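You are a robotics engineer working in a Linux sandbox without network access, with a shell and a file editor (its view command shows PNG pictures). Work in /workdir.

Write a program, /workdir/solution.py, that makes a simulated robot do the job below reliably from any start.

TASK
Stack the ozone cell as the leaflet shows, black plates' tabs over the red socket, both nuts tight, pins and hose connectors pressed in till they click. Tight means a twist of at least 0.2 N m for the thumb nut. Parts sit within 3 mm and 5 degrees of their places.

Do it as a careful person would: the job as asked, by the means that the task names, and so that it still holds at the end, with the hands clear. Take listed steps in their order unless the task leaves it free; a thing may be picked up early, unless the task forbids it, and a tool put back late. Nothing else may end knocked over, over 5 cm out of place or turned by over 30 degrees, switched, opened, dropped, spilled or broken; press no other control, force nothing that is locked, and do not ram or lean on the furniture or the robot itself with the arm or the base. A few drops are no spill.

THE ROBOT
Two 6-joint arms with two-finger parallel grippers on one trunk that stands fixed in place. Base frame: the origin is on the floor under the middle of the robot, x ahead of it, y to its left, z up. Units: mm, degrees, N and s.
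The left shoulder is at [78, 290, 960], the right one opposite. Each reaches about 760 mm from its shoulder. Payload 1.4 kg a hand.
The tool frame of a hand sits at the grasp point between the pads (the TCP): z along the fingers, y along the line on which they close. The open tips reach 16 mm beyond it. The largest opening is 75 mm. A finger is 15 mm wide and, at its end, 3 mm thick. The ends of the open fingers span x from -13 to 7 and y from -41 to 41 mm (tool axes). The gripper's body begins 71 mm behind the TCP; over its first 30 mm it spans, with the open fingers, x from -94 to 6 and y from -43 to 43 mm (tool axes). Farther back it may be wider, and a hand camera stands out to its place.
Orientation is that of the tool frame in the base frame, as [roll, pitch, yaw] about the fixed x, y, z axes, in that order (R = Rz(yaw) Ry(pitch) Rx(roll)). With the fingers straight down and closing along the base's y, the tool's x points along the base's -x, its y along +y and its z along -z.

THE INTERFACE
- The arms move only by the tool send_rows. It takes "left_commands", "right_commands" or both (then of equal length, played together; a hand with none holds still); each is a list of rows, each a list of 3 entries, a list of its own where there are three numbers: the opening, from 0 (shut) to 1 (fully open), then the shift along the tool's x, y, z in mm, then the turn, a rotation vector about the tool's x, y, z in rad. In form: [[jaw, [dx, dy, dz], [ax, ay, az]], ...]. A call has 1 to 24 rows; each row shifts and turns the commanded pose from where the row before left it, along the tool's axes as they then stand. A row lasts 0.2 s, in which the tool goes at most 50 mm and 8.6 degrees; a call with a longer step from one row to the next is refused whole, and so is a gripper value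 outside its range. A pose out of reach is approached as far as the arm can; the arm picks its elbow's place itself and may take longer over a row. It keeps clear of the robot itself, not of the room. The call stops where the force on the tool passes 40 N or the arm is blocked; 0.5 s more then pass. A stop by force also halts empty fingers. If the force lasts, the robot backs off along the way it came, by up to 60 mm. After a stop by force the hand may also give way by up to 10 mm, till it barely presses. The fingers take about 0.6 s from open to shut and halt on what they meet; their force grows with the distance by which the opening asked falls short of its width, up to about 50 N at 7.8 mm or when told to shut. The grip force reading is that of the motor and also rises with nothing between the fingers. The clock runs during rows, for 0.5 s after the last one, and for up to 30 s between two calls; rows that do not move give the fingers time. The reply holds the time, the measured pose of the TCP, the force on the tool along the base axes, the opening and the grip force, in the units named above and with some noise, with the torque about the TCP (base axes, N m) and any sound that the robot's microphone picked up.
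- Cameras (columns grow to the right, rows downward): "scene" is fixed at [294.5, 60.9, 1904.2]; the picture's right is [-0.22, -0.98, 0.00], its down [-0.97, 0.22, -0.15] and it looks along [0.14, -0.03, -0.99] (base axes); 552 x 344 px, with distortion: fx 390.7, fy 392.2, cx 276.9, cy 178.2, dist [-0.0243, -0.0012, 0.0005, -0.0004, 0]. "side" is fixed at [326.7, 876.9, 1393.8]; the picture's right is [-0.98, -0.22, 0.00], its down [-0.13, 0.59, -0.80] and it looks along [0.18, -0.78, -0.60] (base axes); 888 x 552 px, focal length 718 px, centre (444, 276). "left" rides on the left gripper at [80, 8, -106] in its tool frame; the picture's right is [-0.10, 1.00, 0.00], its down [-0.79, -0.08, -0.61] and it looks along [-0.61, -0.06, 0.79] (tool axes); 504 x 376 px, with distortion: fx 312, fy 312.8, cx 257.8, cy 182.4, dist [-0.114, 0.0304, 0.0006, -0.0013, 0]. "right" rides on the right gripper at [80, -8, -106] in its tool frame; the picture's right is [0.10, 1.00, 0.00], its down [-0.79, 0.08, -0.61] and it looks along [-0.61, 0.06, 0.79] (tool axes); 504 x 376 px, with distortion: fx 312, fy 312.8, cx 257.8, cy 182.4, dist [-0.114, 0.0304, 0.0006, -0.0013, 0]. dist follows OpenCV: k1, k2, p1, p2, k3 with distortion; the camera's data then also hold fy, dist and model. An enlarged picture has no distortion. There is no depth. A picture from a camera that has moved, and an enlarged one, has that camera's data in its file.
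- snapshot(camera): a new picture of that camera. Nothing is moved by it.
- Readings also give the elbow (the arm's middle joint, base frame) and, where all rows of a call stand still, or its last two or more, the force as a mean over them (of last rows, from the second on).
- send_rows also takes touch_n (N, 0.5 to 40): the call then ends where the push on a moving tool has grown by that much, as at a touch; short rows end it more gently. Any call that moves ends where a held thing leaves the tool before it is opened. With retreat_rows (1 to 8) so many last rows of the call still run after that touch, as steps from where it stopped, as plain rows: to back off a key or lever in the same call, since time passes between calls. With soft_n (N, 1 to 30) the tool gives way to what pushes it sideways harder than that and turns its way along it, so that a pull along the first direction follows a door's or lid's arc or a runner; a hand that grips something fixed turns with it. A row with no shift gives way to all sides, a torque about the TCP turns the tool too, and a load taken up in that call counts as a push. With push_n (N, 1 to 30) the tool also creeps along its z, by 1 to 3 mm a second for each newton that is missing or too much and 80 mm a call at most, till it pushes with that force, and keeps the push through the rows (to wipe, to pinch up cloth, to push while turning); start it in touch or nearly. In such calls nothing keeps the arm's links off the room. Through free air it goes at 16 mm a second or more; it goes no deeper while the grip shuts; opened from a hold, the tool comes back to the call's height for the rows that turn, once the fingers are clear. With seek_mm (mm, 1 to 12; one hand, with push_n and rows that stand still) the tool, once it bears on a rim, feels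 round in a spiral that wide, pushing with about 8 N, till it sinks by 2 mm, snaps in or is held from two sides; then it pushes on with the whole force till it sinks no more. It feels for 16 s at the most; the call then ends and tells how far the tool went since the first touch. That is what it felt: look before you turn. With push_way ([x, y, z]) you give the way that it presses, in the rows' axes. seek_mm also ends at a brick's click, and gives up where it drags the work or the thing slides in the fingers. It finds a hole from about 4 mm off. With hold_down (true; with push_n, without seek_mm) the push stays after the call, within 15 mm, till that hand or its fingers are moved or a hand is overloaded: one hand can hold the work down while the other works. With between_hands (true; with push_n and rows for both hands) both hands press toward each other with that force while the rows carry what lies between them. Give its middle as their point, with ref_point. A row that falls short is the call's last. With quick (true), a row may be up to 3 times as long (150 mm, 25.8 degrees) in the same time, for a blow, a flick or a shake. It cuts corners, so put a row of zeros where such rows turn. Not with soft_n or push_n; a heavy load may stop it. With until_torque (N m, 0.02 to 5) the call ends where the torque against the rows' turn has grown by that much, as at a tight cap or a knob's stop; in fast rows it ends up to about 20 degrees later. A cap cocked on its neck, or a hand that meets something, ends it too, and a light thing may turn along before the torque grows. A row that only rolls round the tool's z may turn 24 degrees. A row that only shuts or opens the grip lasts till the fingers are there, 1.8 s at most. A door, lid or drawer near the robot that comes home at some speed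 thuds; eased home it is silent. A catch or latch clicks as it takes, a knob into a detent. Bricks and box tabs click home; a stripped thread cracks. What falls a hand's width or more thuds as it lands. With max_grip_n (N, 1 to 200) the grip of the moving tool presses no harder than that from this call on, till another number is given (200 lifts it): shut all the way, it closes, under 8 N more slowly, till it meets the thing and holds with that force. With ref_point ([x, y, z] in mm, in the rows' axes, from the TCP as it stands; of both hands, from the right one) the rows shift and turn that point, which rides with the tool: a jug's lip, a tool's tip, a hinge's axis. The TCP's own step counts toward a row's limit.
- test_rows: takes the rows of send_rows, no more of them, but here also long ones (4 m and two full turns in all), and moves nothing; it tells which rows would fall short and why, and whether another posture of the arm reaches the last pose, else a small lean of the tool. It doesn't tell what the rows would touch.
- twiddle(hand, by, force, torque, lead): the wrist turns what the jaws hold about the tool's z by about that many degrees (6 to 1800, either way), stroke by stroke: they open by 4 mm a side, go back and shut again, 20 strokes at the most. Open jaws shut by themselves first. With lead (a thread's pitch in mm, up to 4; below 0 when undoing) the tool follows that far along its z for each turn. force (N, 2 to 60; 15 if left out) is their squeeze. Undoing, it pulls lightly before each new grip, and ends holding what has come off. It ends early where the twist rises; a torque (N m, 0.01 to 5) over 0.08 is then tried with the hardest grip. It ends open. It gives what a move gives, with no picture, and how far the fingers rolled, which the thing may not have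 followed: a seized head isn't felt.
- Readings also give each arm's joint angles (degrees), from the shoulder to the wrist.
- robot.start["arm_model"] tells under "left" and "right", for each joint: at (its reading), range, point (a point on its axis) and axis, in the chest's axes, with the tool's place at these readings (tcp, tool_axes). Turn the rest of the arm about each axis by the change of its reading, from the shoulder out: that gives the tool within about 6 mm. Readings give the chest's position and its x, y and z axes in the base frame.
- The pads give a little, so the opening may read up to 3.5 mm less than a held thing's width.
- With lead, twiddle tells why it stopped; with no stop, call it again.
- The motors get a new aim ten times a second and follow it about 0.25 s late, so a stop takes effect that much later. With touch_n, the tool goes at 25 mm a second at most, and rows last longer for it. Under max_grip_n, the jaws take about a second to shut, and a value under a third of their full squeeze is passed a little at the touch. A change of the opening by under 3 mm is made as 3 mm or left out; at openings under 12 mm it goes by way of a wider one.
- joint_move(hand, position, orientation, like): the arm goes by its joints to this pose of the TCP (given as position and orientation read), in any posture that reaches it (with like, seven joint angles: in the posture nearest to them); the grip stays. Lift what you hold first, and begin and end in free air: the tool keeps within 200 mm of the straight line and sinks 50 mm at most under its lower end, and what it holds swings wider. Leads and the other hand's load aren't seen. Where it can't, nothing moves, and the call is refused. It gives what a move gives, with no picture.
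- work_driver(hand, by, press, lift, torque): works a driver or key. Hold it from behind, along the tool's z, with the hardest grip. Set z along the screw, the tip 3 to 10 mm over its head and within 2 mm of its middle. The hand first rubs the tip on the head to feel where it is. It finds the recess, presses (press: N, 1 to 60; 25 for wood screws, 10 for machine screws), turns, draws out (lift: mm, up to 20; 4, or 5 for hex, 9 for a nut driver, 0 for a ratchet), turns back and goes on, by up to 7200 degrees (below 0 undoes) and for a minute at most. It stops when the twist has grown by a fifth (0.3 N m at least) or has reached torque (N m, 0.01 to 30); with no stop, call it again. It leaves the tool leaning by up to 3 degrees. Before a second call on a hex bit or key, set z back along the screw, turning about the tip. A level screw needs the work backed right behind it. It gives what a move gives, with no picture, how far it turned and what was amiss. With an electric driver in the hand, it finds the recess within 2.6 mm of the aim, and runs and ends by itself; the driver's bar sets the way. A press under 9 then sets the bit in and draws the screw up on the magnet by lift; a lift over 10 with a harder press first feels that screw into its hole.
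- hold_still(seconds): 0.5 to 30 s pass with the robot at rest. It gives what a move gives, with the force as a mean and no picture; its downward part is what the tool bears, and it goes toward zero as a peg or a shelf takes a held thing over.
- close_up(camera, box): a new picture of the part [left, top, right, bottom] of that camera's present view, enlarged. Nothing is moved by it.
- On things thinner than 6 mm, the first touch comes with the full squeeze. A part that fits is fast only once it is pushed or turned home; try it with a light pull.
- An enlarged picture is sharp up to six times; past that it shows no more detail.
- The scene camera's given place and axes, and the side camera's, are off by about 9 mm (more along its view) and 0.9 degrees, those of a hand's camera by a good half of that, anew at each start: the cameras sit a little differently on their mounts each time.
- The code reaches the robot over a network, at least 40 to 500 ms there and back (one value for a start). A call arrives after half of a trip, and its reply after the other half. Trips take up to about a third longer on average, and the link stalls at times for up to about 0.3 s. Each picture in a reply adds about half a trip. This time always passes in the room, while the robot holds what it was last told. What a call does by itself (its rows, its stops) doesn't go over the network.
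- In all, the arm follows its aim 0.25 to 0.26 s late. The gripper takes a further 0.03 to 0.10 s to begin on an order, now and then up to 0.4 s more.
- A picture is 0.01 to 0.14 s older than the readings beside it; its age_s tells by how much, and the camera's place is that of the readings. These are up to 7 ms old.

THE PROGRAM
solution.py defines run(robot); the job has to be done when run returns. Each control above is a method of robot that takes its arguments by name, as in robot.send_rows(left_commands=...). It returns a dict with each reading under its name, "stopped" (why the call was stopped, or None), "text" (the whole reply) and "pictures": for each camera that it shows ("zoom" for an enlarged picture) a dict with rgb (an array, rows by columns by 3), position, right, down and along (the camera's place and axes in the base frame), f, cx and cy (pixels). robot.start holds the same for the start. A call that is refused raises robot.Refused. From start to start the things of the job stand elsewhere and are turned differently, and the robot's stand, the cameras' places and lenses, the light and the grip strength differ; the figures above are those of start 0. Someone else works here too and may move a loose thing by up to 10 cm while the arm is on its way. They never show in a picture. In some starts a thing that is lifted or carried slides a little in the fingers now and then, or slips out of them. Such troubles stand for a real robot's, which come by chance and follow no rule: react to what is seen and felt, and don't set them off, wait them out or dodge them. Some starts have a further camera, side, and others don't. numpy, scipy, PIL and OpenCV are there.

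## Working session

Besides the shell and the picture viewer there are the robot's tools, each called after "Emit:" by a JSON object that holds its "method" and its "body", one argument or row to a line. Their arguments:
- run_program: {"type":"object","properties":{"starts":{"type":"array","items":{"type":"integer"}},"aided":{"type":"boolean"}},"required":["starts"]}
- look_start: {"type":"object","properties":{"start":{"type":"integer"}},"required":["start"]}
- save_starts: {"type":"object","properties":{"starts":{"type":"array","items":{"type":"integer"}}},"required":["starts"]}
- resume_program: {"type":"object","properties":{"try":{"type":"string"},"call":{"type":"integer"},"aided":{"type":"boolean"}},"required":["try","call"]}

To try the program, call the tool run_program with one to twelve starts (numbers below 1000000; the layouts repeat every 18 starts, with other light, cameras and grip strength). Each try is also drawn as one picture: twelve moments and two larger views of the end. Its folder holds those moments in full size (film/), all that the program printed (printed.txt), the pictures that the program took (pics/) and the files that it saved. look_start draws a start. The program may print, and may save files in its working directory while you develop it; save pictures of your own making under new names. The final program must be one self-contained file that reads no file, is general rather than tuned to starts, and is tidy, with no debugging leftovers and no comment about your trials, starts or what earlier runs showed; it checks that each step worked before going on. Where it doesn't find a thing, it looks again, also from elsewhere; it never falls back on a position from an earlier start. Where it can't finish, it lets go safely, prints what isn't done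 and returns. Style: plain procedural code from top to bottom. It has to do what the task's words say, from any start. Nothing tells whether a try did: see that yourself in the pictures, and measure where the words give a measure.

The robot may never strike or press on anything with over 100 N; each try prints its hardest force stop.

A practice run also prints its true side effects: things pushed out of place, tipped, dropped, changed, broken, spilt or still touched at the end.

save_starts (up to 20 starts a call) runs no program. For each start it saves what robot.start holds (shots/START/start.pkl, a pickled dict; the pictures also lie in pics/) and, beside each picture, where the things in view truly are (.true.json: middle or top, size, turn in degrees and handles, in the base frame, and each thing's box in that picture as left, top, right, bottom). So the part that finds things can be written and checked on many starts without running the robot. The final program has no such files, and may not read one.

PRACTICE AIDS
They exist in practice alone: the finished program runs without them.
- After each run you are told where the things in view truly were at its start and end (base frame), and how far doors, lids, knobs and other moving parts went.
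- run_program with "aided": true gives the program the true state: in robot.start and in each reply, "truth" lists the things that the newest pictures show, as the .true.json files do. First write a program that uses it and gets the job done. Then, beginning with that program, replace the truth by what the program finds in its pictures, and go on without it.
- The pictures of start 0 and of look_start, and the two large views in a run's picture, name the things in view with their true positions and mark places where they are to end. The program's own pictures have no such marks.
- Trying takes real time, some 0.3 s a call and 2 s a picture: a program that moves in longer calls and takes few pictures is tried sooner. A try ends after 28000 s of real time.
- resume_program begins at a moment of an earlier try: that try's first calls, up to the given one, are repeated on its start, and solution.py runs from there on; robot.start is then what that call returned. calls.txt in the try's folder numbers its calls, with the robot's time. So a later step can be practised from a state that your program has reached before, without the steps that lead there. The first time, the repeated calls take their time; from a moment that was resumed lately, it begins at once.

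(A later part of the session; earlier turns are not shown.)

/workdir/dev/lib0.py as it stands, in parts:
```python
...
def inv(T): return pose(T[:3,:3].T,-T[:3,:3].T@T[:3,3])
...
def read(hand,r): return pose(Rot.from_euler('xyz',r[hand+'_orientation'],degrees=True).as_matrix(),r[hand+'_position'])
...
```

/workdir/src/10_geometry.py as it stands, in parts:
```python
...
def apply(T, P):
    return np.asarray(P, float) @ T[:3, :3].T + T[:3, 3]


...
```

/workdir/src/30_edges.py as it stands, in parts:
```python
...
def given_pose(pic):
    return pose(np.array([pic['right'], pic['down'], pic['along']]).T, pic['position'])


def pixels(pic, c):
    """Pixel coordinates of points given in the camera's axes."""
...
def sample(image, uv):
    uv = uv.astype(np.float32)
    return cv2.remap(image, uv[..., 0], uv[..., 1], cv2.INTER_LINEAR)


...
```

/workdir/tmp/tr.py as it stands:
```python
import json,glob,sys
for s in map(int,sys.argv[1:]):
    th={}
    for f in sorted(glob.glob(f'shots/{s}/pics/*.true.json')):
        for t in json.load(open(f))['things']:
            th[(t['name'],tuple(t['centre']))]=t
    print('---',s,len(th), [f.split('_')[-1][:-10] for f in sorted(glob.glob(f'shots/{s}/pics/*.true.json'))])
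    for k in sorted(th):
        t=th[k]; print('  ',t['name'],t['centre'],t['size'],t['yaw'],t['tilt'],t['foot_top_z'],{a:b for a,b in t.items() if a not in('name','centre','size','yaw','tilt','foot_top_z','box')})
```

```bash
cd /workdir && cat src/*.py
```

```text
"""Builds the ozone cell: gaskets and plates, end plate, bushes, nuts, pins, hose connectors.

The overhead camera finds the parts roughly. The hand cameras then fit edge models to
them, which also tells how far the arms truly lie from their readings. Every part is
measured in the fingers before it is set down, and looked at again afterwards.
Lengths are in mm; poses are 4 x 4 matrices in the base frame.
"""
import cv2
import numpy as np
from scipy.spatial.transform import Rotation

rad, deg, norm = np.radians, np.degrees, np.linalg.norm
UP = np.array([0.0, 0.0, 1.0])
TABLE = 740.0
SIDE = {'left': 1.0, 'right': -1.0}
OTHER = {'left': 'right', 'right': 'left'}

S = {}        # the robot, its last reply and the estimate of the arms' errors
ARM = {}      # per hand: commanded pose, jaw, camera mount, what it holds
THINGS = []   # everything known on the table


class Trouble(Exception):
    """A step did not work out."""


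# ---------------------------------------------------------------- geometry

def rx(a):
    c, s = np.cos(a), np.sin(a)
    return np.array([[1, 0, 0], [0, c, -s], [0, s, c]])


def ry(a):
    c, s = np.cos(a), np.sin(a)
    return np.array([[c, 0, s], [0, 1, 0], [-s, 0, c]])


def rz(a):
    c, s = np.cos(a), np.sin(a)
    return np.array([[c, -s, 0], [s, c, 0], [0, 0, 1]])


def rotm(v):
    return cv2.Rodrigues(np.asarray(v, float))[0]


def rotvec(R):
    return Rotation.from_matrix(R).as_rotvec()


def pose(R=np.eye(3), p=(0, 0, 0)):
    T = np.eye(4)
    T[:3, :3], T[:3, 3] = R, p
    return T


def flat(x, y, z, yaw=0.0):
    return pose(rz(yaw), (x, y, z))


def inv(T):
    return pose(T[:3, :3].T, -T[:3, :3].T @ T[:3, 3])


def apply(T, P):
    return np.asarray(P, float) @ T[:3, :3].T + T[:3, 3]


def nudged(T, x):
    """T, shifted and turned along its own axes by the six numbers x."""
    return T @ pose(rotm(x[3:]), x[:3])


def twist(D):
    return np.r_[D[:3, 3], rotvec(D[:3, :3])]


def shifted(T, v):
    return pose(T[:3, :3], T[:3, 3] + v)


def raised(T, dz):
    return shifted(T, UP * dz)


def yaw_of(T):
    return np.arctan2(T[1, 0], T[0, 0])


def wrap(a):
    return (a + np.pi) % (2 * np.pi) - np.pi


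def unit(v):
    return v / norm(v)


def heading(a):
    return np.array([np.cos(a), np.sin(a), 0.0])


def downward(yaw, lean=0.0, way=0.0):
    """Tool axes with the fingers down, turned by yaw, and leant to point toward the azimuth way."""
    return rotm(heading(way - np.pi / 2) * lean) @ rz(yaw) @ np.diag([-1.0, 1.0, -1.0])


# ---------------------------------------------------------------- kinematics

JOINT_LOW = rad([-140, -80, 24, -87, -87, -117])
JOINT_HIGH = rad([140, 115, 172, 87, 87, 117])


def shoulder(hand):
    return np.array([60.0, 300.0 * SIDE[hand], 960.0])


def bearing(hand, p):
    d = p - shoulder(hand)
    return np.arctan2(d[1], d[0])


def reach_to(hand, p):
    return norm((p - shoulder(hand))[:2])


def forward(hand, q):
    R = rz(q[0])
    p = shoulder(hand) + R @ [20, 0, 0]
    for angle, link in zip(q[1:4], ([0, 0, 264], [-60, 0, 245], [0, 0, 74])):
        R = R @ ry(angle)
        p = p + R @ link
    R = R @ rx(q[4]) @ rz(q[5])
    return pose(R, p + R @ [44, 0, 166.4])


def inverse(hand, T):
    """Joint angles for a tool pose, elbow up; None where it is out of reach."""
    w = apply(T, [-44, 0, -166.4]) - shoulder(hand)
    turn = np.arctan2(w[1], w[0])
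    M = rz(-turn) @ T[:3, :3]
    pitch = np.arctan2(M[0, 2], M[2, 2]) % (2 * np.pi)
    r, z = np.hypot(w[0], w[1]) - 20 - 74 * np.sin(pitch), w[2] - 74 * np.cos(pitch)
    fore = np.hypot(60, 245)
    c = (r * r + z * z - 264 ** 2 - fore ** 2) / (2 * 264 * fore)
    if abs(c) > 1:
        return None
    bend = np.arccos(c)
    upper = np.arctan2(r, z) - np.arctan2(fore * np.sin(bend), 264 + fore * c)
    elbow = bend + np.arctan2(60, 245)
    return np.array([turn, upper, elbow, pitch - upper - elbow,
                     -np.arcsin(np.clip(M[1, 2], -1, 1)), np.arctan2(M[1, 0], M[1, 1])])


def jacobian(hand, q):
    """Motion of the TCP and turn of the tool, in base axes, for each joint."""
    T = forward(hand, q)
    J = np.zeros((6, 6))
    for j, e in enumerate(np.eye(6) * 1e-5):
        U = forward(hand, q + e)
        D = U[:3, :3] @ T[:3, :3].T
        J[:, j] = np.r_[U[:3, 3] - T[:3, 3], D[2, 1], D[0, 2], D[1, 0]] / 1e-5
    return J
# ---------------------------------------------------------------- shapes of the parts

def box(x0, x1, y0, y1, z0, z1, foot=True):
    return 'box', np.array([x0, y0, z0], float), np.array([x1, y1, z1], float), foot


def rod(x, r, z0, z1, foot=True):
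    return 'rod', x, 0.0, r, z0, z1, foot


def ring(x, y, r, z):
    return 'ring', x, y, r, z


def frame(x0, x1, y0, y1, z):
    return 'frame', x0, x1, y0, y1, z


STUD_X, SOCKET_X, PORT_X = 62.0, 98.0, 20.0
BED_Z, STUD_Z, SOCKET_Z = 24.0, 90.0, 22.0

PLATE = ([box(-75, 75, -26, 26, 0, 2), box(74, 109, -12, 12, 0, 2), ring(SOCKET_X, 0, 5, 2)]
         + [ring(x, 0, 4, 2) for x in (-STUD_X, STUD_X)]
         + [ring(x, y, 3, 2) for x in (-36, -12, 12, 36) for y in (-8, 8)])
PIN = [rod(0, 2.5, 0, 58), rod(0, 7.5, 58, 82)]
SHAPE = {
    'gasket': [box(-75, 75, -26, 26, 0, 5), frame(-46, 46, -16, 16, 5),
               ring(STUD_X, 0, 4, 5), ring(-STUD_X, 0, 4, 5)],
    'black plate': PLATE,
    'grey plate': PLATE,
    'end plate': [box(-75, 75, -26, 26, 0, 12)]
    + [s for k in (-1, 1) for s in (ring(k * STUD_X, 0, 4, 12), rod(k * PORT_X, 9, 12, 18),
                                    ring(k * PORT_X, 0, 4.3, 18))],
    'base': [box(-119, 119, -49, 49, 0, 10), box(-75, 75, -26, 26, 10, BED_Z)]
    + [s for k in (-1, 1) for s in (rod(k * STUD_X, 3, BED_Z, STUD_Z), rod(k * SOCKET_X, 10, 10, SOCKET_Z),
                                    ring(k * SOCKET_X, 0, 3.2, SOCKET_Z),
                                    frame(k * 98 - 18, k * 98 + 18, 29, 43, 10))],
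    'bush': [rod(0, 9, 0, 10), ring(0, 0, 3.5, 10)],
    'nut': [rod(0, 13, 6, 16), rod(0, 7, 0, 6), ring(0, 0, 3, 16)],
    'red pin': PIN,
    'black pin': PIN,
    'connector': [rod(0, 4, 0, 13), rod(0, 8, 13, 31), rod(0, 5, 31, 47)],
}

# Corners of a finger: x, thickness outward from the pad, z.
FINGER = np.array([[6, 0, 16], [7.4, 1.9, 14.6], [8.3, 6.4, -13.5], [7.6, 24.9, -55],
                   [-8.7, 0, 16.8], [-36.3, 0, -30]])
FINGER_EDGES = [(0, 1), (1, 2), (2, 3), (0, 4), (4, 5)]


def finger(points, side, width):
    return np.asarray(points, float) * [1, side, 1] + [0, side * width / 2, 0]


def segment(a, b, step):
    a, b = np.array(a, float), np.array(b, float)
    n = max(1, int(norm(b - a) / step))
    return a + np.outer((np.arange(n) + 0.5) / n, b - a), np.tile(unit(b - a), (n, 1))


def circle(x, y, r, z, step):
    n = max(12, int(3 * np.pi * r / step))
    a = np.arange(n) * 2 * np.pi / n
    return (np.c_[x + r * np.cos(a), y + r * np.sin(a), np.full(n, z)],
            np.c_[-np.sin(a), np.cos(a), np.zeros(n)])


def hidden(shape, eye, P, grow=-0.3):
    """Which of the points P lie behind the shape's solids as seen from the eye."""
    d = P - eye
    d = np.where(np.abs(d) < 1e-9, 1e-9, d)
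    end = 1 - 0.6 / norm(d, axis=1)
    out = np.zeros(len(P), bool)
    for s in shape:
        if s[0] == 'box':
            a, b = (s[1] - grow - eye) / d, (s[2] + grow - eye) / d
            t0, t1 = np.minimum(a, b).max(1), np.maximum(a, b).min(1)
        elif s[0] == 'rod':
            o = eye[:2] - s[1:3]
            A, B = (d[:, :2] ** 2).sum(1), d[:, :2] @ o
            root = np.sqrt(np.maximum(B * B - A * (o @ o - (s[3] + grow) ** 2), 0))
            a, b = (s[4] - grow - eye[2]) / d[:, 2], (s[5] + grow - eye[2]) / d[:, 2]
            t0 = np.maximum((-B - root) / A, np.minimum(a, b))
            t1 = np.minimum((-B + root) / A, np.maximum(a, b))
        else:
            continue
        out |= (t0 < t1) & (t0 < end) & (t1 > 0)
    return out


def outline(shape, eye, step):
    """Points and tangents along those edges of a shape that the eye sees."""
    E = []
    for s in shape:
        if s[0] == 'line':
            E.append(segment(s[1], s[2], step))
        elif s[0] == 'ring':
            E.append(circle(*s[1:], step))
        elif s[0] == 'frame':
            _, x0, x1, y0, y1, z = s
            c = [(x0, y0, z), (x1, y0, z), (x1, y1, z), (x0, y1, z)]
            E += [segment(c[i - 1], c[i], step) for i in range(4)]
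        elif s[0] == 'box':
            (x0, y0, z0), (x1, y1, z1) = s[1], s[2]
            c = [(x0, y0), (x1, y0), (x1, y1), (x0, y1)]
            faces = [eye[1] < y0, eye[0] > x1, eye[1] > y1, eye[0] < x0]
            for i in range(4):
                a, b = c[i], c[(i + 1) % 4]
                E.append(segment((*a, z1), (*b, z1), step))
                if faces[i] and s[3]:
                    E.append(segment((*a, z0), (*b, z0), step))
                if (faces[i] or faces[i - 1]) and z1 - z0 > 6:
                    E.append(segment((*a, z0), (*a, z1), step))
        else:
            _, x, y, r, z0, z1, foot = s
            for z, cap in [(z1, eye[2] > z1)] + [(z0, eye[2] < z0)] * foot:
                P, t = circle(x, y, r, z, step)
                m = cap | (((eye[:2] - P[:, :2]) * (P[:, :2] - [x, y])).sum(1) > 0)
                E.append((P[m], t[m]))
            o = eye[:2] - [x, y]
            if norm(o) > 1.05 * r:
                for a in np.arctan2(o[1], o[0]) + np.array([1, -1]) * np.arccos(r / norm(o)):
                    c = (x + r * np.cos(a), y + r * np.sin(a))
                    E.append(segment((*c, z0), (*c, z1), step))
    P, t = (np.concatenate(a) for a in zip(*E))
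    m = ~hidden(shape, eye, P)
    return P[m], t[m]
# ---------------------------------------------------------------- fitting shapes to pictures

def given_pose(pic):
    return pose(np.array([pic['right'], pic['down'], pic['along']]).T, pic['position'])


def pixels(pic, c):
    """Pixel coordinates of points given in the camera's axes."""
    x = c[..., :2] / np.maximum(c[..., 2:], 1e-3)
    if 'dist' in pic:
        k1, k2, p1, p2, k3 = pic['dist']
        a, b = np.clip(x[..., 0], -3, 3), np.clip(x[..., 1], -3, 3)
        r2 = a * a + b * b
        g = 1 + np.minimum(r2, 2) * (k1 + np.minimum(r2, 2) * (k2 + np.minimum(r2, 2) * k3))
        x = np.stack([a * g + 2 * p1 * a * b + p2 * (r2 + 2 * a * a),
                      b * g + p1 * (r2 + 2 * b * b) + 2 * p2 * a * b], -1)
    return x * [pic['f'], pic.get('fy', pic['f'])] + [pic['cx'] - 0.5, pic['cy'] - 0.5]


def sample(image, uv):
    uv = uv.astype(np.float32)
    return cv2.remap(image, uv[..., 0], uv[..., 1], cv2.INTER_LINEAR)


def gradients(rgb, blur=0.8):
    im = cv2.GaussianBlur(16 * np.sqrt(rgb.astype(np.float32) + 8), (0, 0), blur)
    return cv2.Sobel(im, cv2.CV_32F, 1, 0, scale=1 / 8), cv2.Sobel(im, cv2.CV_32F, 0, 1, scale=1 / 8)


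def prepared(pic):
    pic = dict(pic, free=np.ones(pic['rgb'].shape[:2], np.uint8), screens=[])
    pic['gx'], pic['gy'] = gradients(pic['rgb'])
    return pic


def edge_points(pic, shape, T, spacing=4):
    """The shape's unhidden edge points at pose T in the camera, with their pixels and normals."""
    step = max(0.4, spacing * norm(T[:3, 3]) / pic['f'])
    P, t = outline(shape, inv(T)[:3, 3], step)
    c = apply(T, P)
    uv = pixels(pic, c)
    d = pixels(pic, c + 0.1 * t @ T[:3, :3].T) - uv
    n = np.c_[d[:, 1], -d[:, 0]] / (norm(d, axis=1, keepdims=True) + 1e-9)
    h, w = pic['free'].shape
    m = (c[:, 2] > 20) & (uv > 2).all(1) & (uv[:, 0] < w - 3) & (uv[:, 1] < h - 3)
    m[m] = pic['free'][uv[m, 1].round().astype(int), uv[m, 0].round().astype(int)] > 0
    for other, U in pic['screens']:
        if other is not shape:
            m &= ~hidden(other, inv(U)[:3, 3], apply(inv(U), c), grow=1.0)
    return P[m], uv[m], n[m]


def nearest_edges(pic, uv, n, span):
    """Offset along each normal to the likeliest edge within span pixels, and its weight."""
    s = np.arange(-span - 1, span + 1.01, 0.5)
    X = uv[:, None] + s[None, :, None] * n[:, None]
    gx, gy = sample(pic['gx'], X), sample(pic['gy'], X)
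    a, b = n[:, 0, None, None], n[:, 1, None, None]
    g = norm(gx * a + gy * b, axis=2)
    mid = g[:, 1:-1]
    peak = (mid >= g[:, :-2]) & (mid > g[:, 2:]) & (mid > 2) & (g > 1.5 * norm(gx * b - gy * a, axis=2))[:, 1:-1]
    score = peak * np.sqrt(mid) * np.exp(-0.5 * (s[1:-1] / (0.6 * span)) ** 2)
    i, j = np.arange(len(uv)), score.argmax(1) + 1
    before, top, after = g[i, j - 1], g[i, j], g[i, j + 1]
    offset = s[j] + 0.25 * np.clip((before - after) / np.minimum(before - 2 * top + after, -1e-6), -1, 1)
    return offset, np.where(score.max(1) > 0, np.minimum(1, top / 8), 0)


def fit(pic, shape, T, prior, spans=(6, 4, 3, 2, 1.5, 1.5), T0=None):
    """Pull the shape onto the picture's edges.

    prior holds standard deviations (or an information matrix) about T0 in the shape's axes.
    Gives the pose, the share of edge points that match, their number and the information.
    """
    T0 = T if T0 is None else T0
    W = prior if np.ndim(prior) == 2 else np.diag(1 / np.square(prior))
    for span in spans:
        P, uv, n = edge_points(pic, shape, T)
        if len(P) < 8:
            return T, 0.0, 0, np.zeros((6, 6))
        offset, weight = nearest_edges(pic, uv, n, span)
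        goal = (uv * n).sum(1) + offset
        for _ in range(3):
            u = (pixels(pic, apply(T, P)) * n).sum(1)
            J = np.array([((pixels(pic, apply(nudged(T, e), P)) * n).sum(1) - u) / e.sum()
                          for e in np.diag([0.01] * 3 + [1e-4] * 3)]).T
            r = goal - u
            w = weight / (1 + (r / (0.3 * span)) ** 2) ** 2
            H = (J.T * w) @ J
            T = nudged(T, np.linalg.solve(H + W, (J.T * w) @ r - W @ twist(inv(T0) @ T)))
    return T, float(((np.abs(r) < 1) & (weight > 0.25)).mean()), len(P), H


def edge_maps(gx, gy, free, blur):
    """For eight directions, how clearly an edge of that direction runs near each pixel."""
    maps = []
    for a in np.arange(8) * np.pi / 8:
        g = norm(gx * np.cos(a) + gy * np.sin(a), axis=2) - norm(gy * np.cos(a) - gx * np.sin(a), axis=2)
        g = np.maximum(g - 0.5, 0)
        g = cv2.dilate((g / (g + 5) * free).astype(np.float32), np.ones((2 * blur - 1, 2 * blur - 1), np.uint8))
        maps.append(cv2.GaussianBlur(g, (0, 0), 0.6 * blur))
    return np.array(maps)


def search(pic, shape, T, shift, turn=0, blur=2, axes=(0, 1), about=2):
    """Slide the shape along two of its axes and turn it about one; gives the pose that fits best."""
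    if ('maps', blur) not in pic:
        pic['maps', blur] = edge_maps(pic['gx'], pic['gy'], pic['free'], blur)
    maps = pic['maps', blur]
    h, w = maps.shape[1:]
    step = 1.3 * blur * norm(T[:3, 3]) / pic['f']
    lines = [np.arange(-(s // step), s // step + 1) * step for s in np.broadcast_to(shift, 2)]
    G = np.zeros((len(lines[0]) * len(lines[1]), 3))
    G[:, axes] = np.array(np.meshgrid(*lines)).reshape(2, -1).T
    best = (T, 0.0)
    for a in np.arange(-turn, turn + 0.1, 2.0):
        R = rotm(np.eye(3)[about] * rad(a))
        P, uv, n = edge_points(pic, shape, T @ pose(R), 7)
        if len(P) < 8:
            continue
        way = np.round(np.arctan2(n[:, 1], n[:, 0]) * 8 / np.pi).astype(int) % 8
        U = pixels(pic, apply(T @ pose(R), P)[None] + (G @ T[:3, :3].T)[:, None]).round().astype(int)
        score = maps[way[None], U[..., 1].clip(0, h - 1), U[..., 0].clip(0, w - 1)].mean(1)
        if score.max() > best[1]:
            best = (T @ pose(R, G[score.argmax()]), score.max())
    return best


def fit_mount(pic, mount, width):
    """Where the hand's camera truly sits, from the outline of the open fingers."""
    shape = [('line', *finger(FINGER[[a, b]], side, width)) for side in (-1, 1) for a, b in FINGER_EDGES]
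    T0 = inv(mount)
    best = (0.0, mount)
    for depth in (-8, -4, 0, 4, 8):
        along = pose(p=shifted(T0, [0, 0, depth])[:3, 3])
        turned = [('line', T0[:3, :3] @ s[1], T0[:3, :3] @ s[2]) for s in shape]
        U = search(pic, turned, along, 11)[0] @ pose(T0[:3, :3])
        U, share, _, _ = fit(pic, shape, U, [8, 8, 8, 0.004, 0.004, 0.004], T0=T0)
        if share > best[0]:
            best = (share, inv(U))
    return best[1], best[0]
```

```bash
cd /workdir && cat dev/lib0.py dev/debug.py dev/L.py
```

```text
import numpy as np, cv2, time, pickle
from scipy.spatial.transform import Rotation as Rot
SIDE={'left':1.0,'right':-1.0}
def rx(a): c,s=np.cos(a),np.sin(a); return np.array([[1,0,0],[0,c,-s],[0,s,c]])
def ry(a): c,s=np.cos(a),np.sin(a); return np.array([[c,0,s],[0,1,0],[-s,0,c]])
def rz(a): c,s=np.cos(a),np.sin(a); return np.array([[c,-s,0],[s,c,0],[0,0,1]])
def pose(R,p):
    T=np.eye(4); T[:3,:3]=R; T[:3,3]=p; return T
def inv(T): return pose(T[:3,:3].T,-T[:3,:3].T@T[:3,3])
def rotvec(R): return Rot.from_matrix(R).as_rotvec()
def rotm(v): return Rot.from_rotvec(v).as_matrix()
rad=np.radians; deg=np.degrees
LOW=rad([-140,-88,16,-88,-88,-118]); HIGH=rad([140,118,175,88,88,118])
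def fk(hand,q):
    R=rz(q[0]); p=np.array([60,300*SIDE[hand],960.])+R@[20,0,0]
    R=R@ry(q[1]); p=p+R@[0,0,264]
    R=R@ry(q[2]); p=p+R@[-60,0,245]
    R=R@ry(q[3]); p=p+R@[0,0,74]
    R=R@rx(q[4])@rz(q[5])
    return pose(R,p+R@[44,0,166.4])
def ik(hand,T):
    R=T[:3,:3]; w=T[:3,3]-R@[44,0,166.4]-[60,300*SIDE[hand],960.]
    a=np.arctan2(w[1],w[0]); M=rz(-a)@R
    e=-np.arcsin(np.clip(M[1,2],-1,1)); th=np.arctan2(M[0,2],M[2,2])%(2*np.pi); f=np.arctan2(M[1,0],M[1,1])
    r=np.hypot(w[0],w[1])-20-74*np.sin(th); z=w[2]-74*np.cos(th)
    L=np.hypot(60,245); c=(r*r+z*z-264**2-L*L)/(2*264*L)
    if abs(c)>1: return None
    k=np.arccos(c); b=np.arctan2(r,z)-np.arctan2(L*np.sin(k),264+L*c); k+=np.arctan2(60,245)
    return np.array([a,b,k,th-b-k,e,f])
def ok(hand,T,m=0):
    q=ik(hand,T); return q is not None and (q>LOW+rad(m)).all() and (q<HIGH-rad(m)).all()
def joints(hand,r):
    a=rad(r[hand+'_joint angles']); s=SIDE[hand]
    return np.array([-s*a[0],a[1],a[3],a[4],-s*(a[5]-np.pi/2),-s*a[6]])
def read(hand,r): return pose(Rot.from_euler('xyz',r[hand+'_orientation'],degrees=True).as_matrix(),r[hand+'_position'])
def down(p,yaw=0,lean=0,way=0):
    "fingers down, turned by yaw, leaning so that they point toward azimuth way (degrees)"
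    ax=np.array([np.sin(rad(way)),-np.cos(rad(way)),0])
    return pose(rotm(ax*rad(lean))@rz(rad(yaw))@np.diag([-1.,1,-1]),p)
S={}
def init(robot):
    S['robot']=robot; S['r']=robot.start; S['log']=[]
    for h in SIDE:
        S[h]={'cmd':read(h,robot.start),'jaw':1.0}
def now(h): return read(h,S['r'])
def rows_to(T0,T1,jaw,mm=45,dg=8):
    D=inv(T0)@T1; w=rotvec(D[:3,:3]); n=int(max(1,np.ceil(np.linalg.norm(D[:3,3])/mm),np.ceil(deg(np.linalg.norm(w))/dg)))
    return [pose(T0[:3,:3]@rotm(w*k/n),T0[:3,3]+(T1[:3,3]-T0[:3,3])*k/n) for k in range(1,n+1)]
def send(h,Ts,jaw=None,**kw):
    if jaw is not None: S[h]['jaw']=jaw
    for i in range(0,len(Ts),24):
        rows=[]
        for T in Ts[i:i+24]:
            D=inv(S[h]['cmd'])@T; rows.append([S[h]['jaw'],D[:3,3].tolist(),rotvec(D[:3,:3]).tolist()]); S[h]['cmd']=T
        r=S['robot'].send_rows(**{h+'_commands':rows},**kw); S['r']=r
        if r['stopped']: print('STOP',h,r['stopped']); break
    return r
def line(h,T,mm=45,dg=8,**kw): return send(h,rows_to(S[h]['cmd'],T,S[h]['jaw'],mm,dg),**kw)
def swing(h,T,**kw):
    q0=ik(h,S[h]['cmd']); q1=ik(h,T)
    for n in range(1,200):
        Ts=[fk(h,q0+(q1-q0)*k/n) for k in range(n+1)]
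        if all(np.linalg.norm(a[:3,3]-b[:3,3])<45 and deg(np.linalg.norm(rotvec(a[:3,:3].T@b[:3,:3])))<8 for a,b in zip(Ts,Ts[1:])): break
    return send(h,Ts[1:],**kw)
def shot(cam,name,box=None):
    r=S['robot'].snapshot(camera=cam) if box is None else S['robot'].close_up(camera=cam,box=box)
    p=r['pictures'][cam if box is None else 'zoom']
    d={'pic':p,'cam':cam,'r':{k:v for k,v in S['r'].items() if k not in('pictures','arm_model')},'cmd':{h:S[h]['cmd'] for h in SIDE}}
    pickle.dump(d,open(name+'.pkl','wb')); cv2.imwrite(name+'.png',p['rgb'][:,:,::-1])
    return p
def project(p,X):
    R=np.array([p['right'],p['down'],p['along']]); c=(np.atleast_2d(X)-p['position'])@R.T
    x=c[:,:2]/c[:,2:]
    if 'dist' in p:
        k1,k2,p1,p2,k3=p['dist']; r2=(x*x).sum(1); g=1+k1*r2+k2*r2**2+k3*r2**3; a,b=x.T
        x=np.c_[a*g+2*p1*a*b+p2*(r2+2*a*a),b*g+p1*(r2+2*b*b)+2*p2*a*b]
    return x*[p['f'],p.get('fy',p['f'])]+[p['cx'],p['cy']]
def rep(tag,h):
    r=S['r']; E=inv(S[h]['cmd'])@now(h); qc=ik(h,S[h]['cmd'])
    print(tag,'t',r.get('clock'),r[h+'_position'],r[h+'_orientation'],'F',r[h+'_force'],'w',r[h+'_grip_width'],r[h+'_grip_force'],'dq',None if qc is None else deg(ik(h,now(h))-qc).round(2) if ik(h,now(h)) is not None else None,r['stopped'] or '')
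import pickle, time
def draw(pic,items,k=1):
    im=cv2.resize(pic['rgb'][:,:,::-1],None,fx=k,fy=k,interpolation=cv2.INTER_CUBIC)
    for shape,T,col in items:
        P,uv,n=edge_points(pic,shape,T)
        for u in (uv+.5)*k-.5: cv2.circle(im,(int(u[0]*16),int(u[1]*16)),10,col,-1,cv2.LINE_AA,4)
    return im
import glob
for _f in sorted(glob.glob('/workdir/src/*.py'))+['/workdir/dev/debug.py']: exec(compile(open(_f).read(),_f,'exec'))
```

View /workdir/start0/pics/000_side.png

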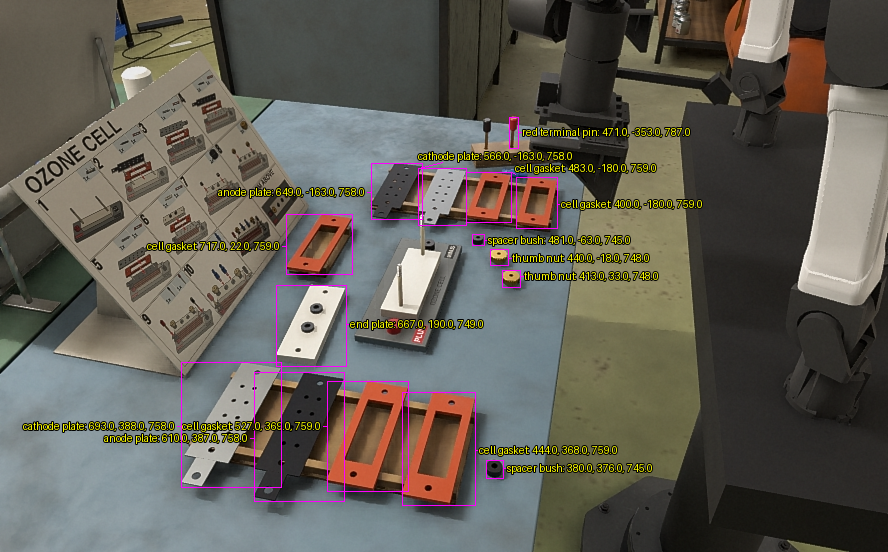

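```bash
cd /workdir && python3 tmp/mont.py tmp/m1.png 2 1.3 start0/pics/000_scene.png start0/pics/000_left.png runs/002_start0/z_g.png runs/002_start0/z_h.png; ls runs/005_start0 runs/002_start0 runs/006_start0; python3 tmp/tr.py 0; cat tmp/mont.py; cat dev/e3.py
```

```text
runs/002_start0:
calls.txt
film
film.png
pics
printed.txt
solution.py
z_a.png
z_b.png
z_c.png
z_d.png
z_e.png
z_f.png
z_g.png
z_h.png
z_i.png
z_j.png

runs/005_start0:
calls.txt
film
film.png
l00.pkl
l00.png
l01.pkl
l01.png
l02.pkl
l02.png
l03.pkl
l03.png
l04.pkl
l04.png
l05.pkl
l05.png
l06.pkl
l06.png
l07.pkl
l07.png
l08.pkl
l08.png
l09.pkl
l09.png
l10.pkl
l10.png
l11.pkl
l11.png
l12.pkl
l12.png
l13.pkl
l13.png
l14.pkl
l14.png
pics
printed.txt
r00.pkl
r00.png
r01.pkl
r01.png
r02.pkl
r02.png
r03.pkl
r03.png
r04.pkl
r04.png
r05.pkl
r05.png
r06.pkl
r06.png
r07.pkl
r07.png
r08.pkl
r08.png
s_base.pkl
s_base.png
s_cg.pkl
s_cg.png
s_end.pkl
s_end.png
s_gas.pkl
s_gas.png
s_hold.pkl
s_hold.png
s_pl.pkl
s_pl.png
s_rack.pkl
s_rack.png
solution.py

runs/006_start0:
b0_0.pkl
b0_0.png
b0_1.pkl
b0_1.png
b1_0.pkl
b1_0.png
b1_1.pkl
b1_1.png
b2_0.pkl
b2_0.png
b2_1.pkl
b2_1.png
b3_0.pkl
b3_0.png
b3_1.pkl
b3_1.png
b4_0.pkl
b4_0.png
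b4_1.pkl
b4_1.png
b5_0.pkl
b5_0.png
b5_1.pkl
b5_1.png
bz.pkl
bz.png
calls.txt
f00.pkl
f00.png
f12.pkl
f12.png
f26.pkl
f26.png
f52.pkl
f52.png
f75.pkl
f75.png
film
film.png
fz00.pkl
fz00.png
fz75a.pkl
fz75a.png
fz75b.pkl
fz75b.png
pics
printed.txt
ramp.pkl
side_a.pkl
side_a.png
side_b.pkl
side_b.png
side_c.pkl
side_c.png
solution.py
--- 0 16 ['left', 'right', 'scene', 'side']
   anode plate [610.0, 387.0, 758.0] [184.0, 52.0, 2.0] -89.0 0 [757.0, 759.0] {}
   anode plate [649.0, -163.0, 758.0] [184.0, 52.0, 2.0] -90.0 0 [757.0, 759.0] {}
   cathode plate [566.0, -163.0, 758.0] [184.0, 52.0, 2.0] -90.0 0 [757.0, 759.0] {}
   cathode plate [693.0, 388.0, 758.0] [184.0, 52.0, 2.0] -89.0 0 [757.0, 759.0] {}
   cell gasket [400.0, -180.0, 759.0] [150.0, 52.0, 5.0] -90.0 0 [757.0, 762.0] {}
   cell gasket [444.0, 368.0, 759.0] [150.0, 52.0, 5.0] -89.0 0 [757.0, 762.0] {}
   cell gasket [483.0, -180.0, 759.0] [150.0, 52.0, 5.0] -90.0 0 [757.0, 762.0] {}
   cell gasket [527.0, 369.0, 759.0] [150.0, 52.0, 5.0] -89.0 0 [757.0, 762.0] {}
   cell gasket [717.0, 22.0, 759.0] [150.0, 52.0, 5.0] -90.0 0 [757.0, 762.0] {}
   end plate [667.0, 190.0, 749.0] [150.0, 52.0, 18.0] 94.0 0 [740.0, 758.0] {}
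   hose connector [364.0, -434.0, 748.0] [16.0, 16.0, 47.0] -147.0 90 [738.0, 758.0] {}
   red terminal pin [471.0, -353.0, 787.0] [15.0, 15.0, 82.0] -158.0 0 [746.0, 828.0] {}
   spacer bush [380.0, 376.0, 745.0] [18.0, 18.0, 10.0] -109.0 0 [740.0, 750.0] {}
   spacer bush [481.0, -63.0, 745.0] [18.0, 18.0, 10.0] 43.0 0 [740.0, 750.0] {}
   thumb nut [413.0, 33.0, 748.0] [26.0, 26.0, 16.0] 88.0 0 [740.0, 756.0] {}
   thumb nut [440.0, -18.0, 748.0] [26.0, 26.0, 16.0] 90.0 0 [740.0, 756.0] {}
import cv2, numpy as np, sys, os
def mont(files, cols, out, scale=1.0, crop=None):
    ims=[]
    for f in files:
        im=cv2.imread(f)
        if im is None: continue
        if crop: im=im[crop[1]:crop[3],crop[0]:crop[2]]
        im=cv2.resize(im,None,fx=scale,fy=scale,interpolation=cv2.INTER_CUBIC if scale>1 else cv2.INTER_AREA)
        cv2.putText(im,f[-32:],(3,14),0,0.45,(0,255,255),1)
        ims.append(im)
    h=max(i.shape[0] for i in ims); w=max(i.shape[1] for i in ims)
    rows=(len(ims)+cols-1)//cols
    o=np.zeros((rows*h,cols*w,3),np.uint8)
    for k,i in enumerate(ims):
        o[(k//cols)*h:(k//cols)*h+i.shape[0],(k%cols)*w:(k%cols)*w+i.shape[1]]=i
    cv2.imwrite(out,o)
if __name__=='__main__':
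    mont(sys.argv[4:],int(sys.argv[2]),sys.argv[1],float(sys.argv[3]))
def run(robot):
    init(robot); h='left'
    T=down([480,370,840],-80,0,0); swing(h,down([400,370,900],-80)); swing(h,T); q0=ik(h,T); log=[]
    for j in range(6):
        st=rad([0.05,0.08,0.08,0.1,0.1,0.15][j]); q=q0.copy()
        for d in [1]*28+[-1]*44+[1]*16:
            q[j]+=d*st; r=send(h,[fk(h,q)]); log.append((j,q.copy(),read(h,r),r[h+'_force'],r[h+'_moment']))
    pickle.dump(log,open('ramp.pkl','wb'))
    for j in range(6):
        for s in (1,-1):
            q=q0.copy(); q[j]+=s*rad(3); swing(h,fk(h,q)); swing(h,T); rep('b%d%d'%(j,s),h); shot(h,'b%d_%d'%(j,s>0))
    shot(h,'bz',[126,20,378,208])
    swing(h,down([400,370,900],-80)); swing(h,down([400,560,900],30)); swing(h,down([400,560,800],30))
    for w in (75,52,26,12,0):
        send(h,[S[h]['cmd']]*2,jaw=w/75); rep('w',h); shot(h,'f%02d'%w)
    shot(h,'fz00',[200,120,330,220])
    send(h,[S[h]['cmd']]*2,jaw=1); shot(h,'fz75a',[130,120,260,220]); shot(h,'fz75b',[300,120,430,220])
    sd=robot.start['pictures']['side']
    for n,yaw in (('a',0),('b',90),('c',-60)):
        swing(h,down([450,380,900],yaw)); 
        u,v=project(sd,[450,380,960])[0]; shot('side','side_'+n,[int(u-190),int(v-120),int(u+190),int(v+120)])
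```

View /workdir/tmp/m1.png

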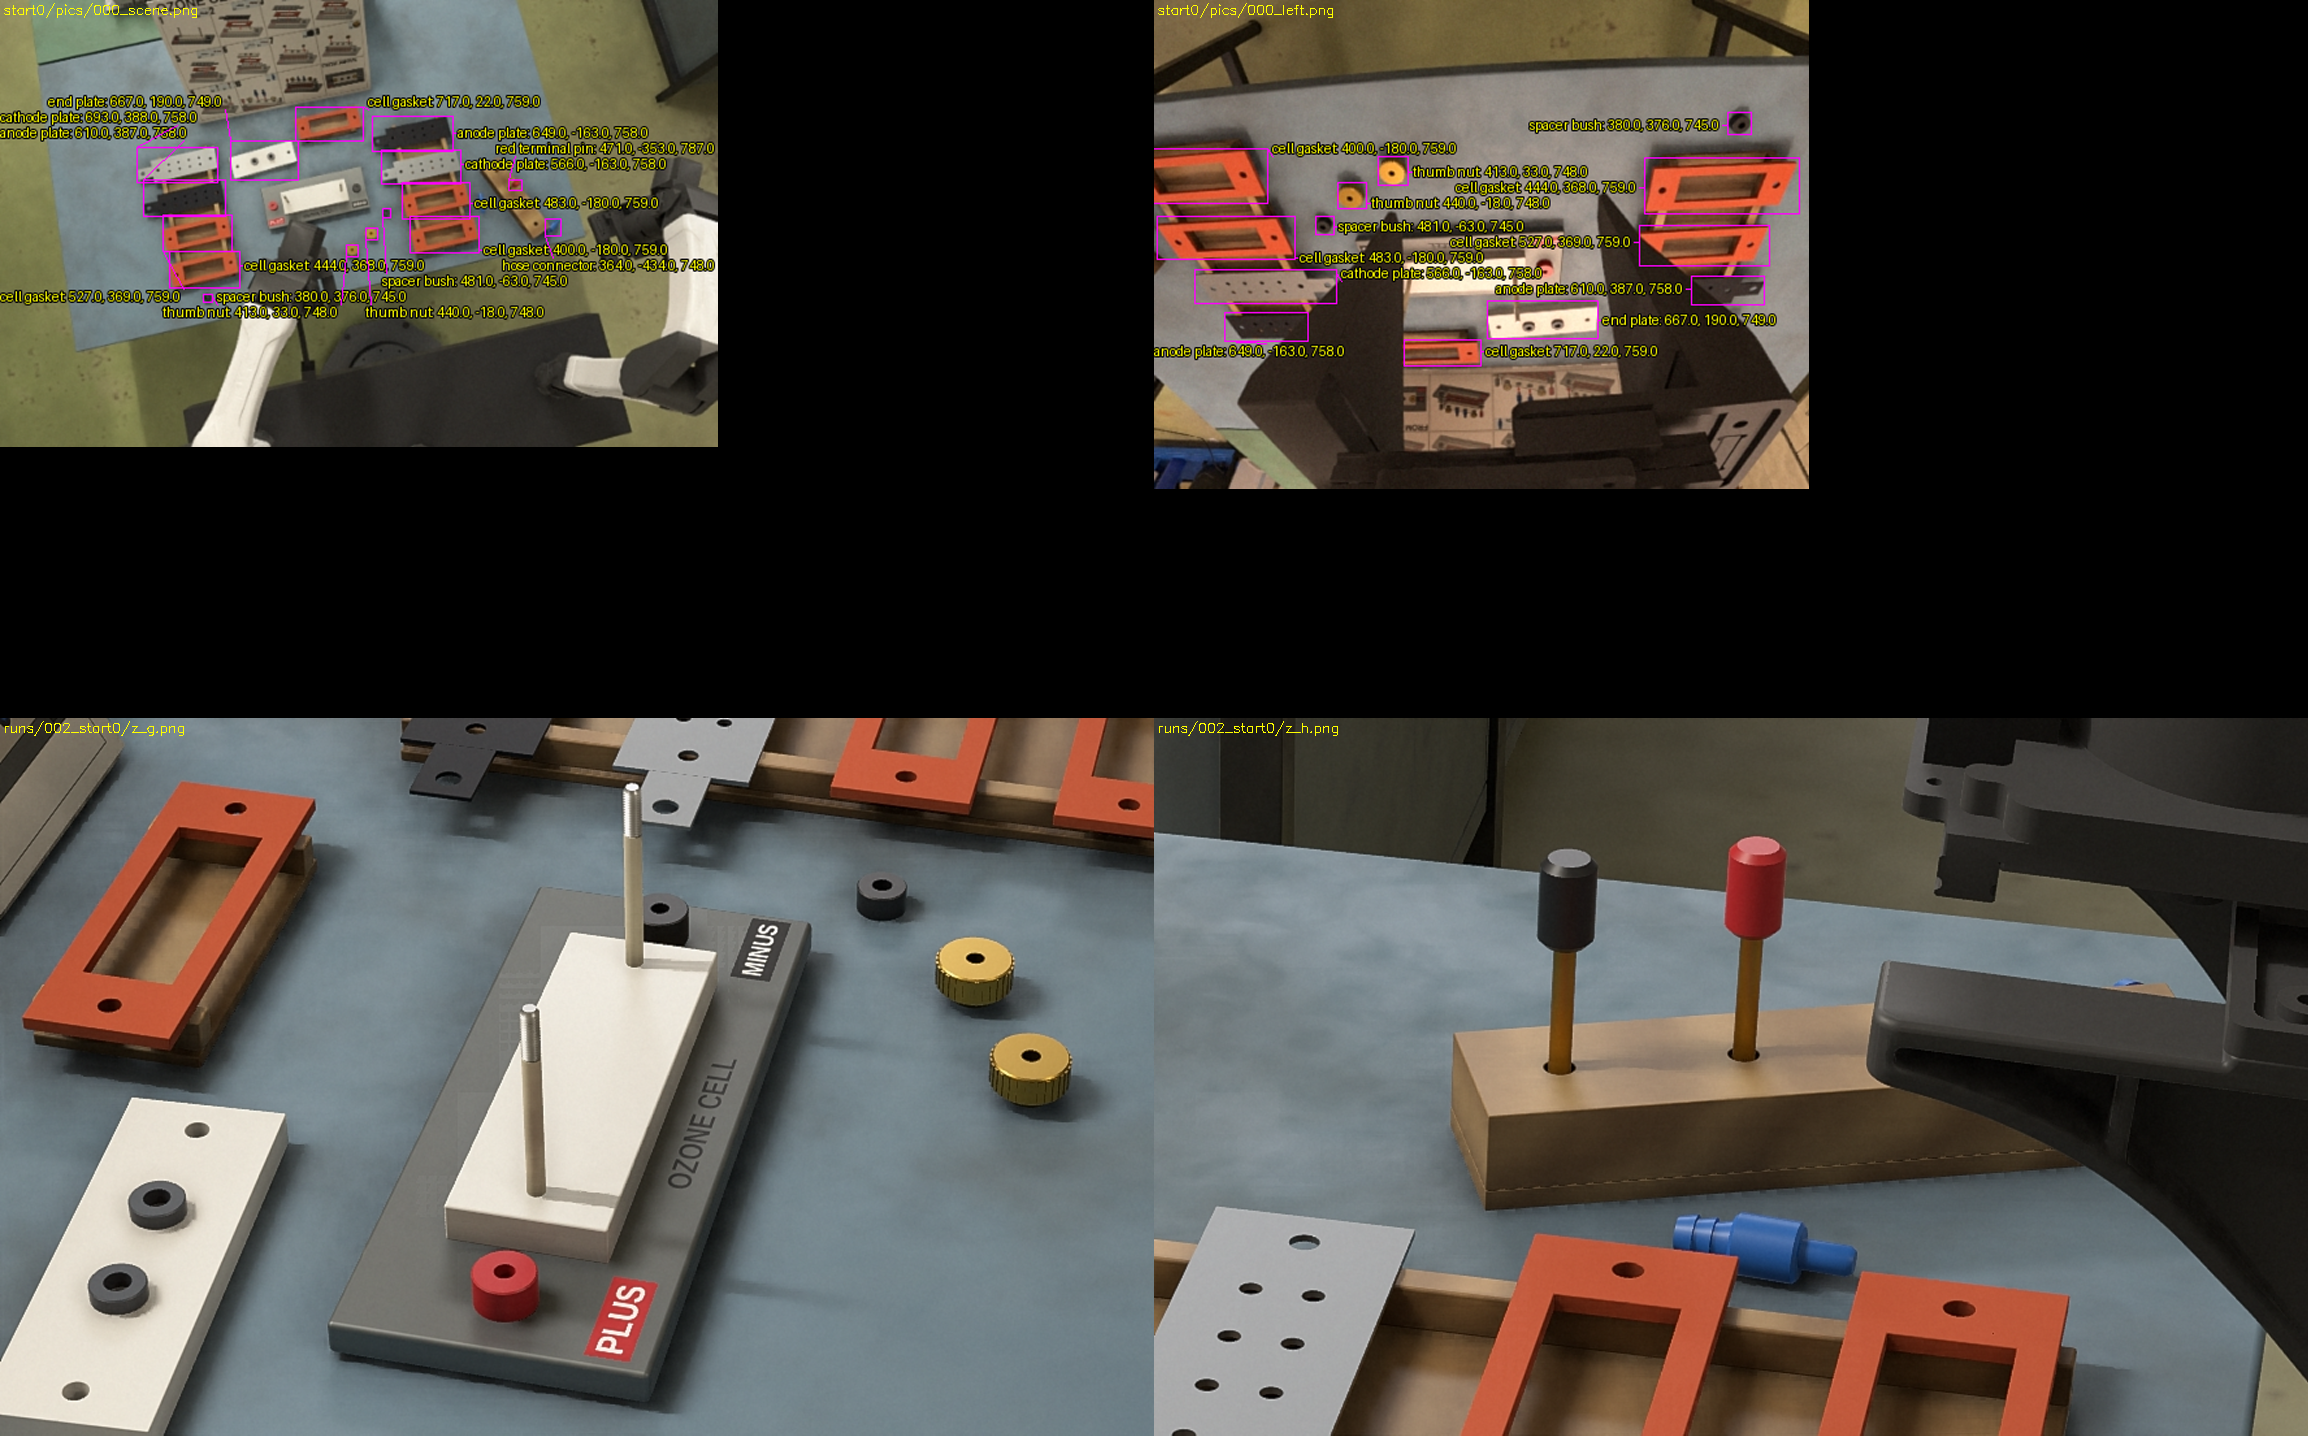

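```bash
cd /workdir && cat > dev/t10.py <<'E'
exec(open('/workdir/dev/L.py').read())
import json
out={}
ims=[]
for s in range(18):
    st=pickle.load(open(f'shots/{s}/start.pkl','rb')); pic=st['pictures']['scene']
    tr=json.load(open(glob.glob(f'shots/{s}/pics/*scene.true.json')[0]))
    if s==0: print(type(tr), tr if not isinstance(tr,list) else tr[0])
    C=given_pose(pic); k=2.0
    X,Y=np.meshgrid(np.arange(900,100,-k),np.arange(700,-700,-k),indexing='ij')
    P=np.stack([X,Y,np.full(X.shape,760.)],-1)
    im=sample(pic['rgb'],pixels(pic,apply(inv(C),P)))
    ims.append(im); cv2.imwrite(f'tmp/o{s:02d}.png',im[:,:,::-1])
E
python3 dev/t10.py | cut -c1-600; python3 tmp/mont.py tmp/m1.png 4 0.7 tmp/o[01][0-9].png
```

```text
<class 'dict'> {'time_s': 0.0, 'things': [{'name': 'cell gasket', 'centre': [444.0, 368.0, 759.0], 'size': [150.0, 52.0, 5.0], 'yaw': -89.0, 'tilt': 0, 'foot_top_z': [757.0, 762.0], 'box': [130, 193, 184, 221]}, {'name': 'anode plate', 'centre': [610.0, 387.0, 758.0], 'size': [184.0, 52.0, 2.0], 'yaw': -89.0, 'tilt': 0, 'foot_top_z': [757.0, 759.0], 'box': [110, 138, 173, 166]}, {'name': 'cell gasket', 'centre': [527.0, 369.0, 759.0], 'size': [150.0, 52.0, 5.0], 'yaw': -89.0, 'tilt': 0, 'foot_top_z': [757.0, 762.0], 'box': [125, 165, 178, 193]}, {'name': 'cathode plate', 'centre': [693.0, 388.
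```

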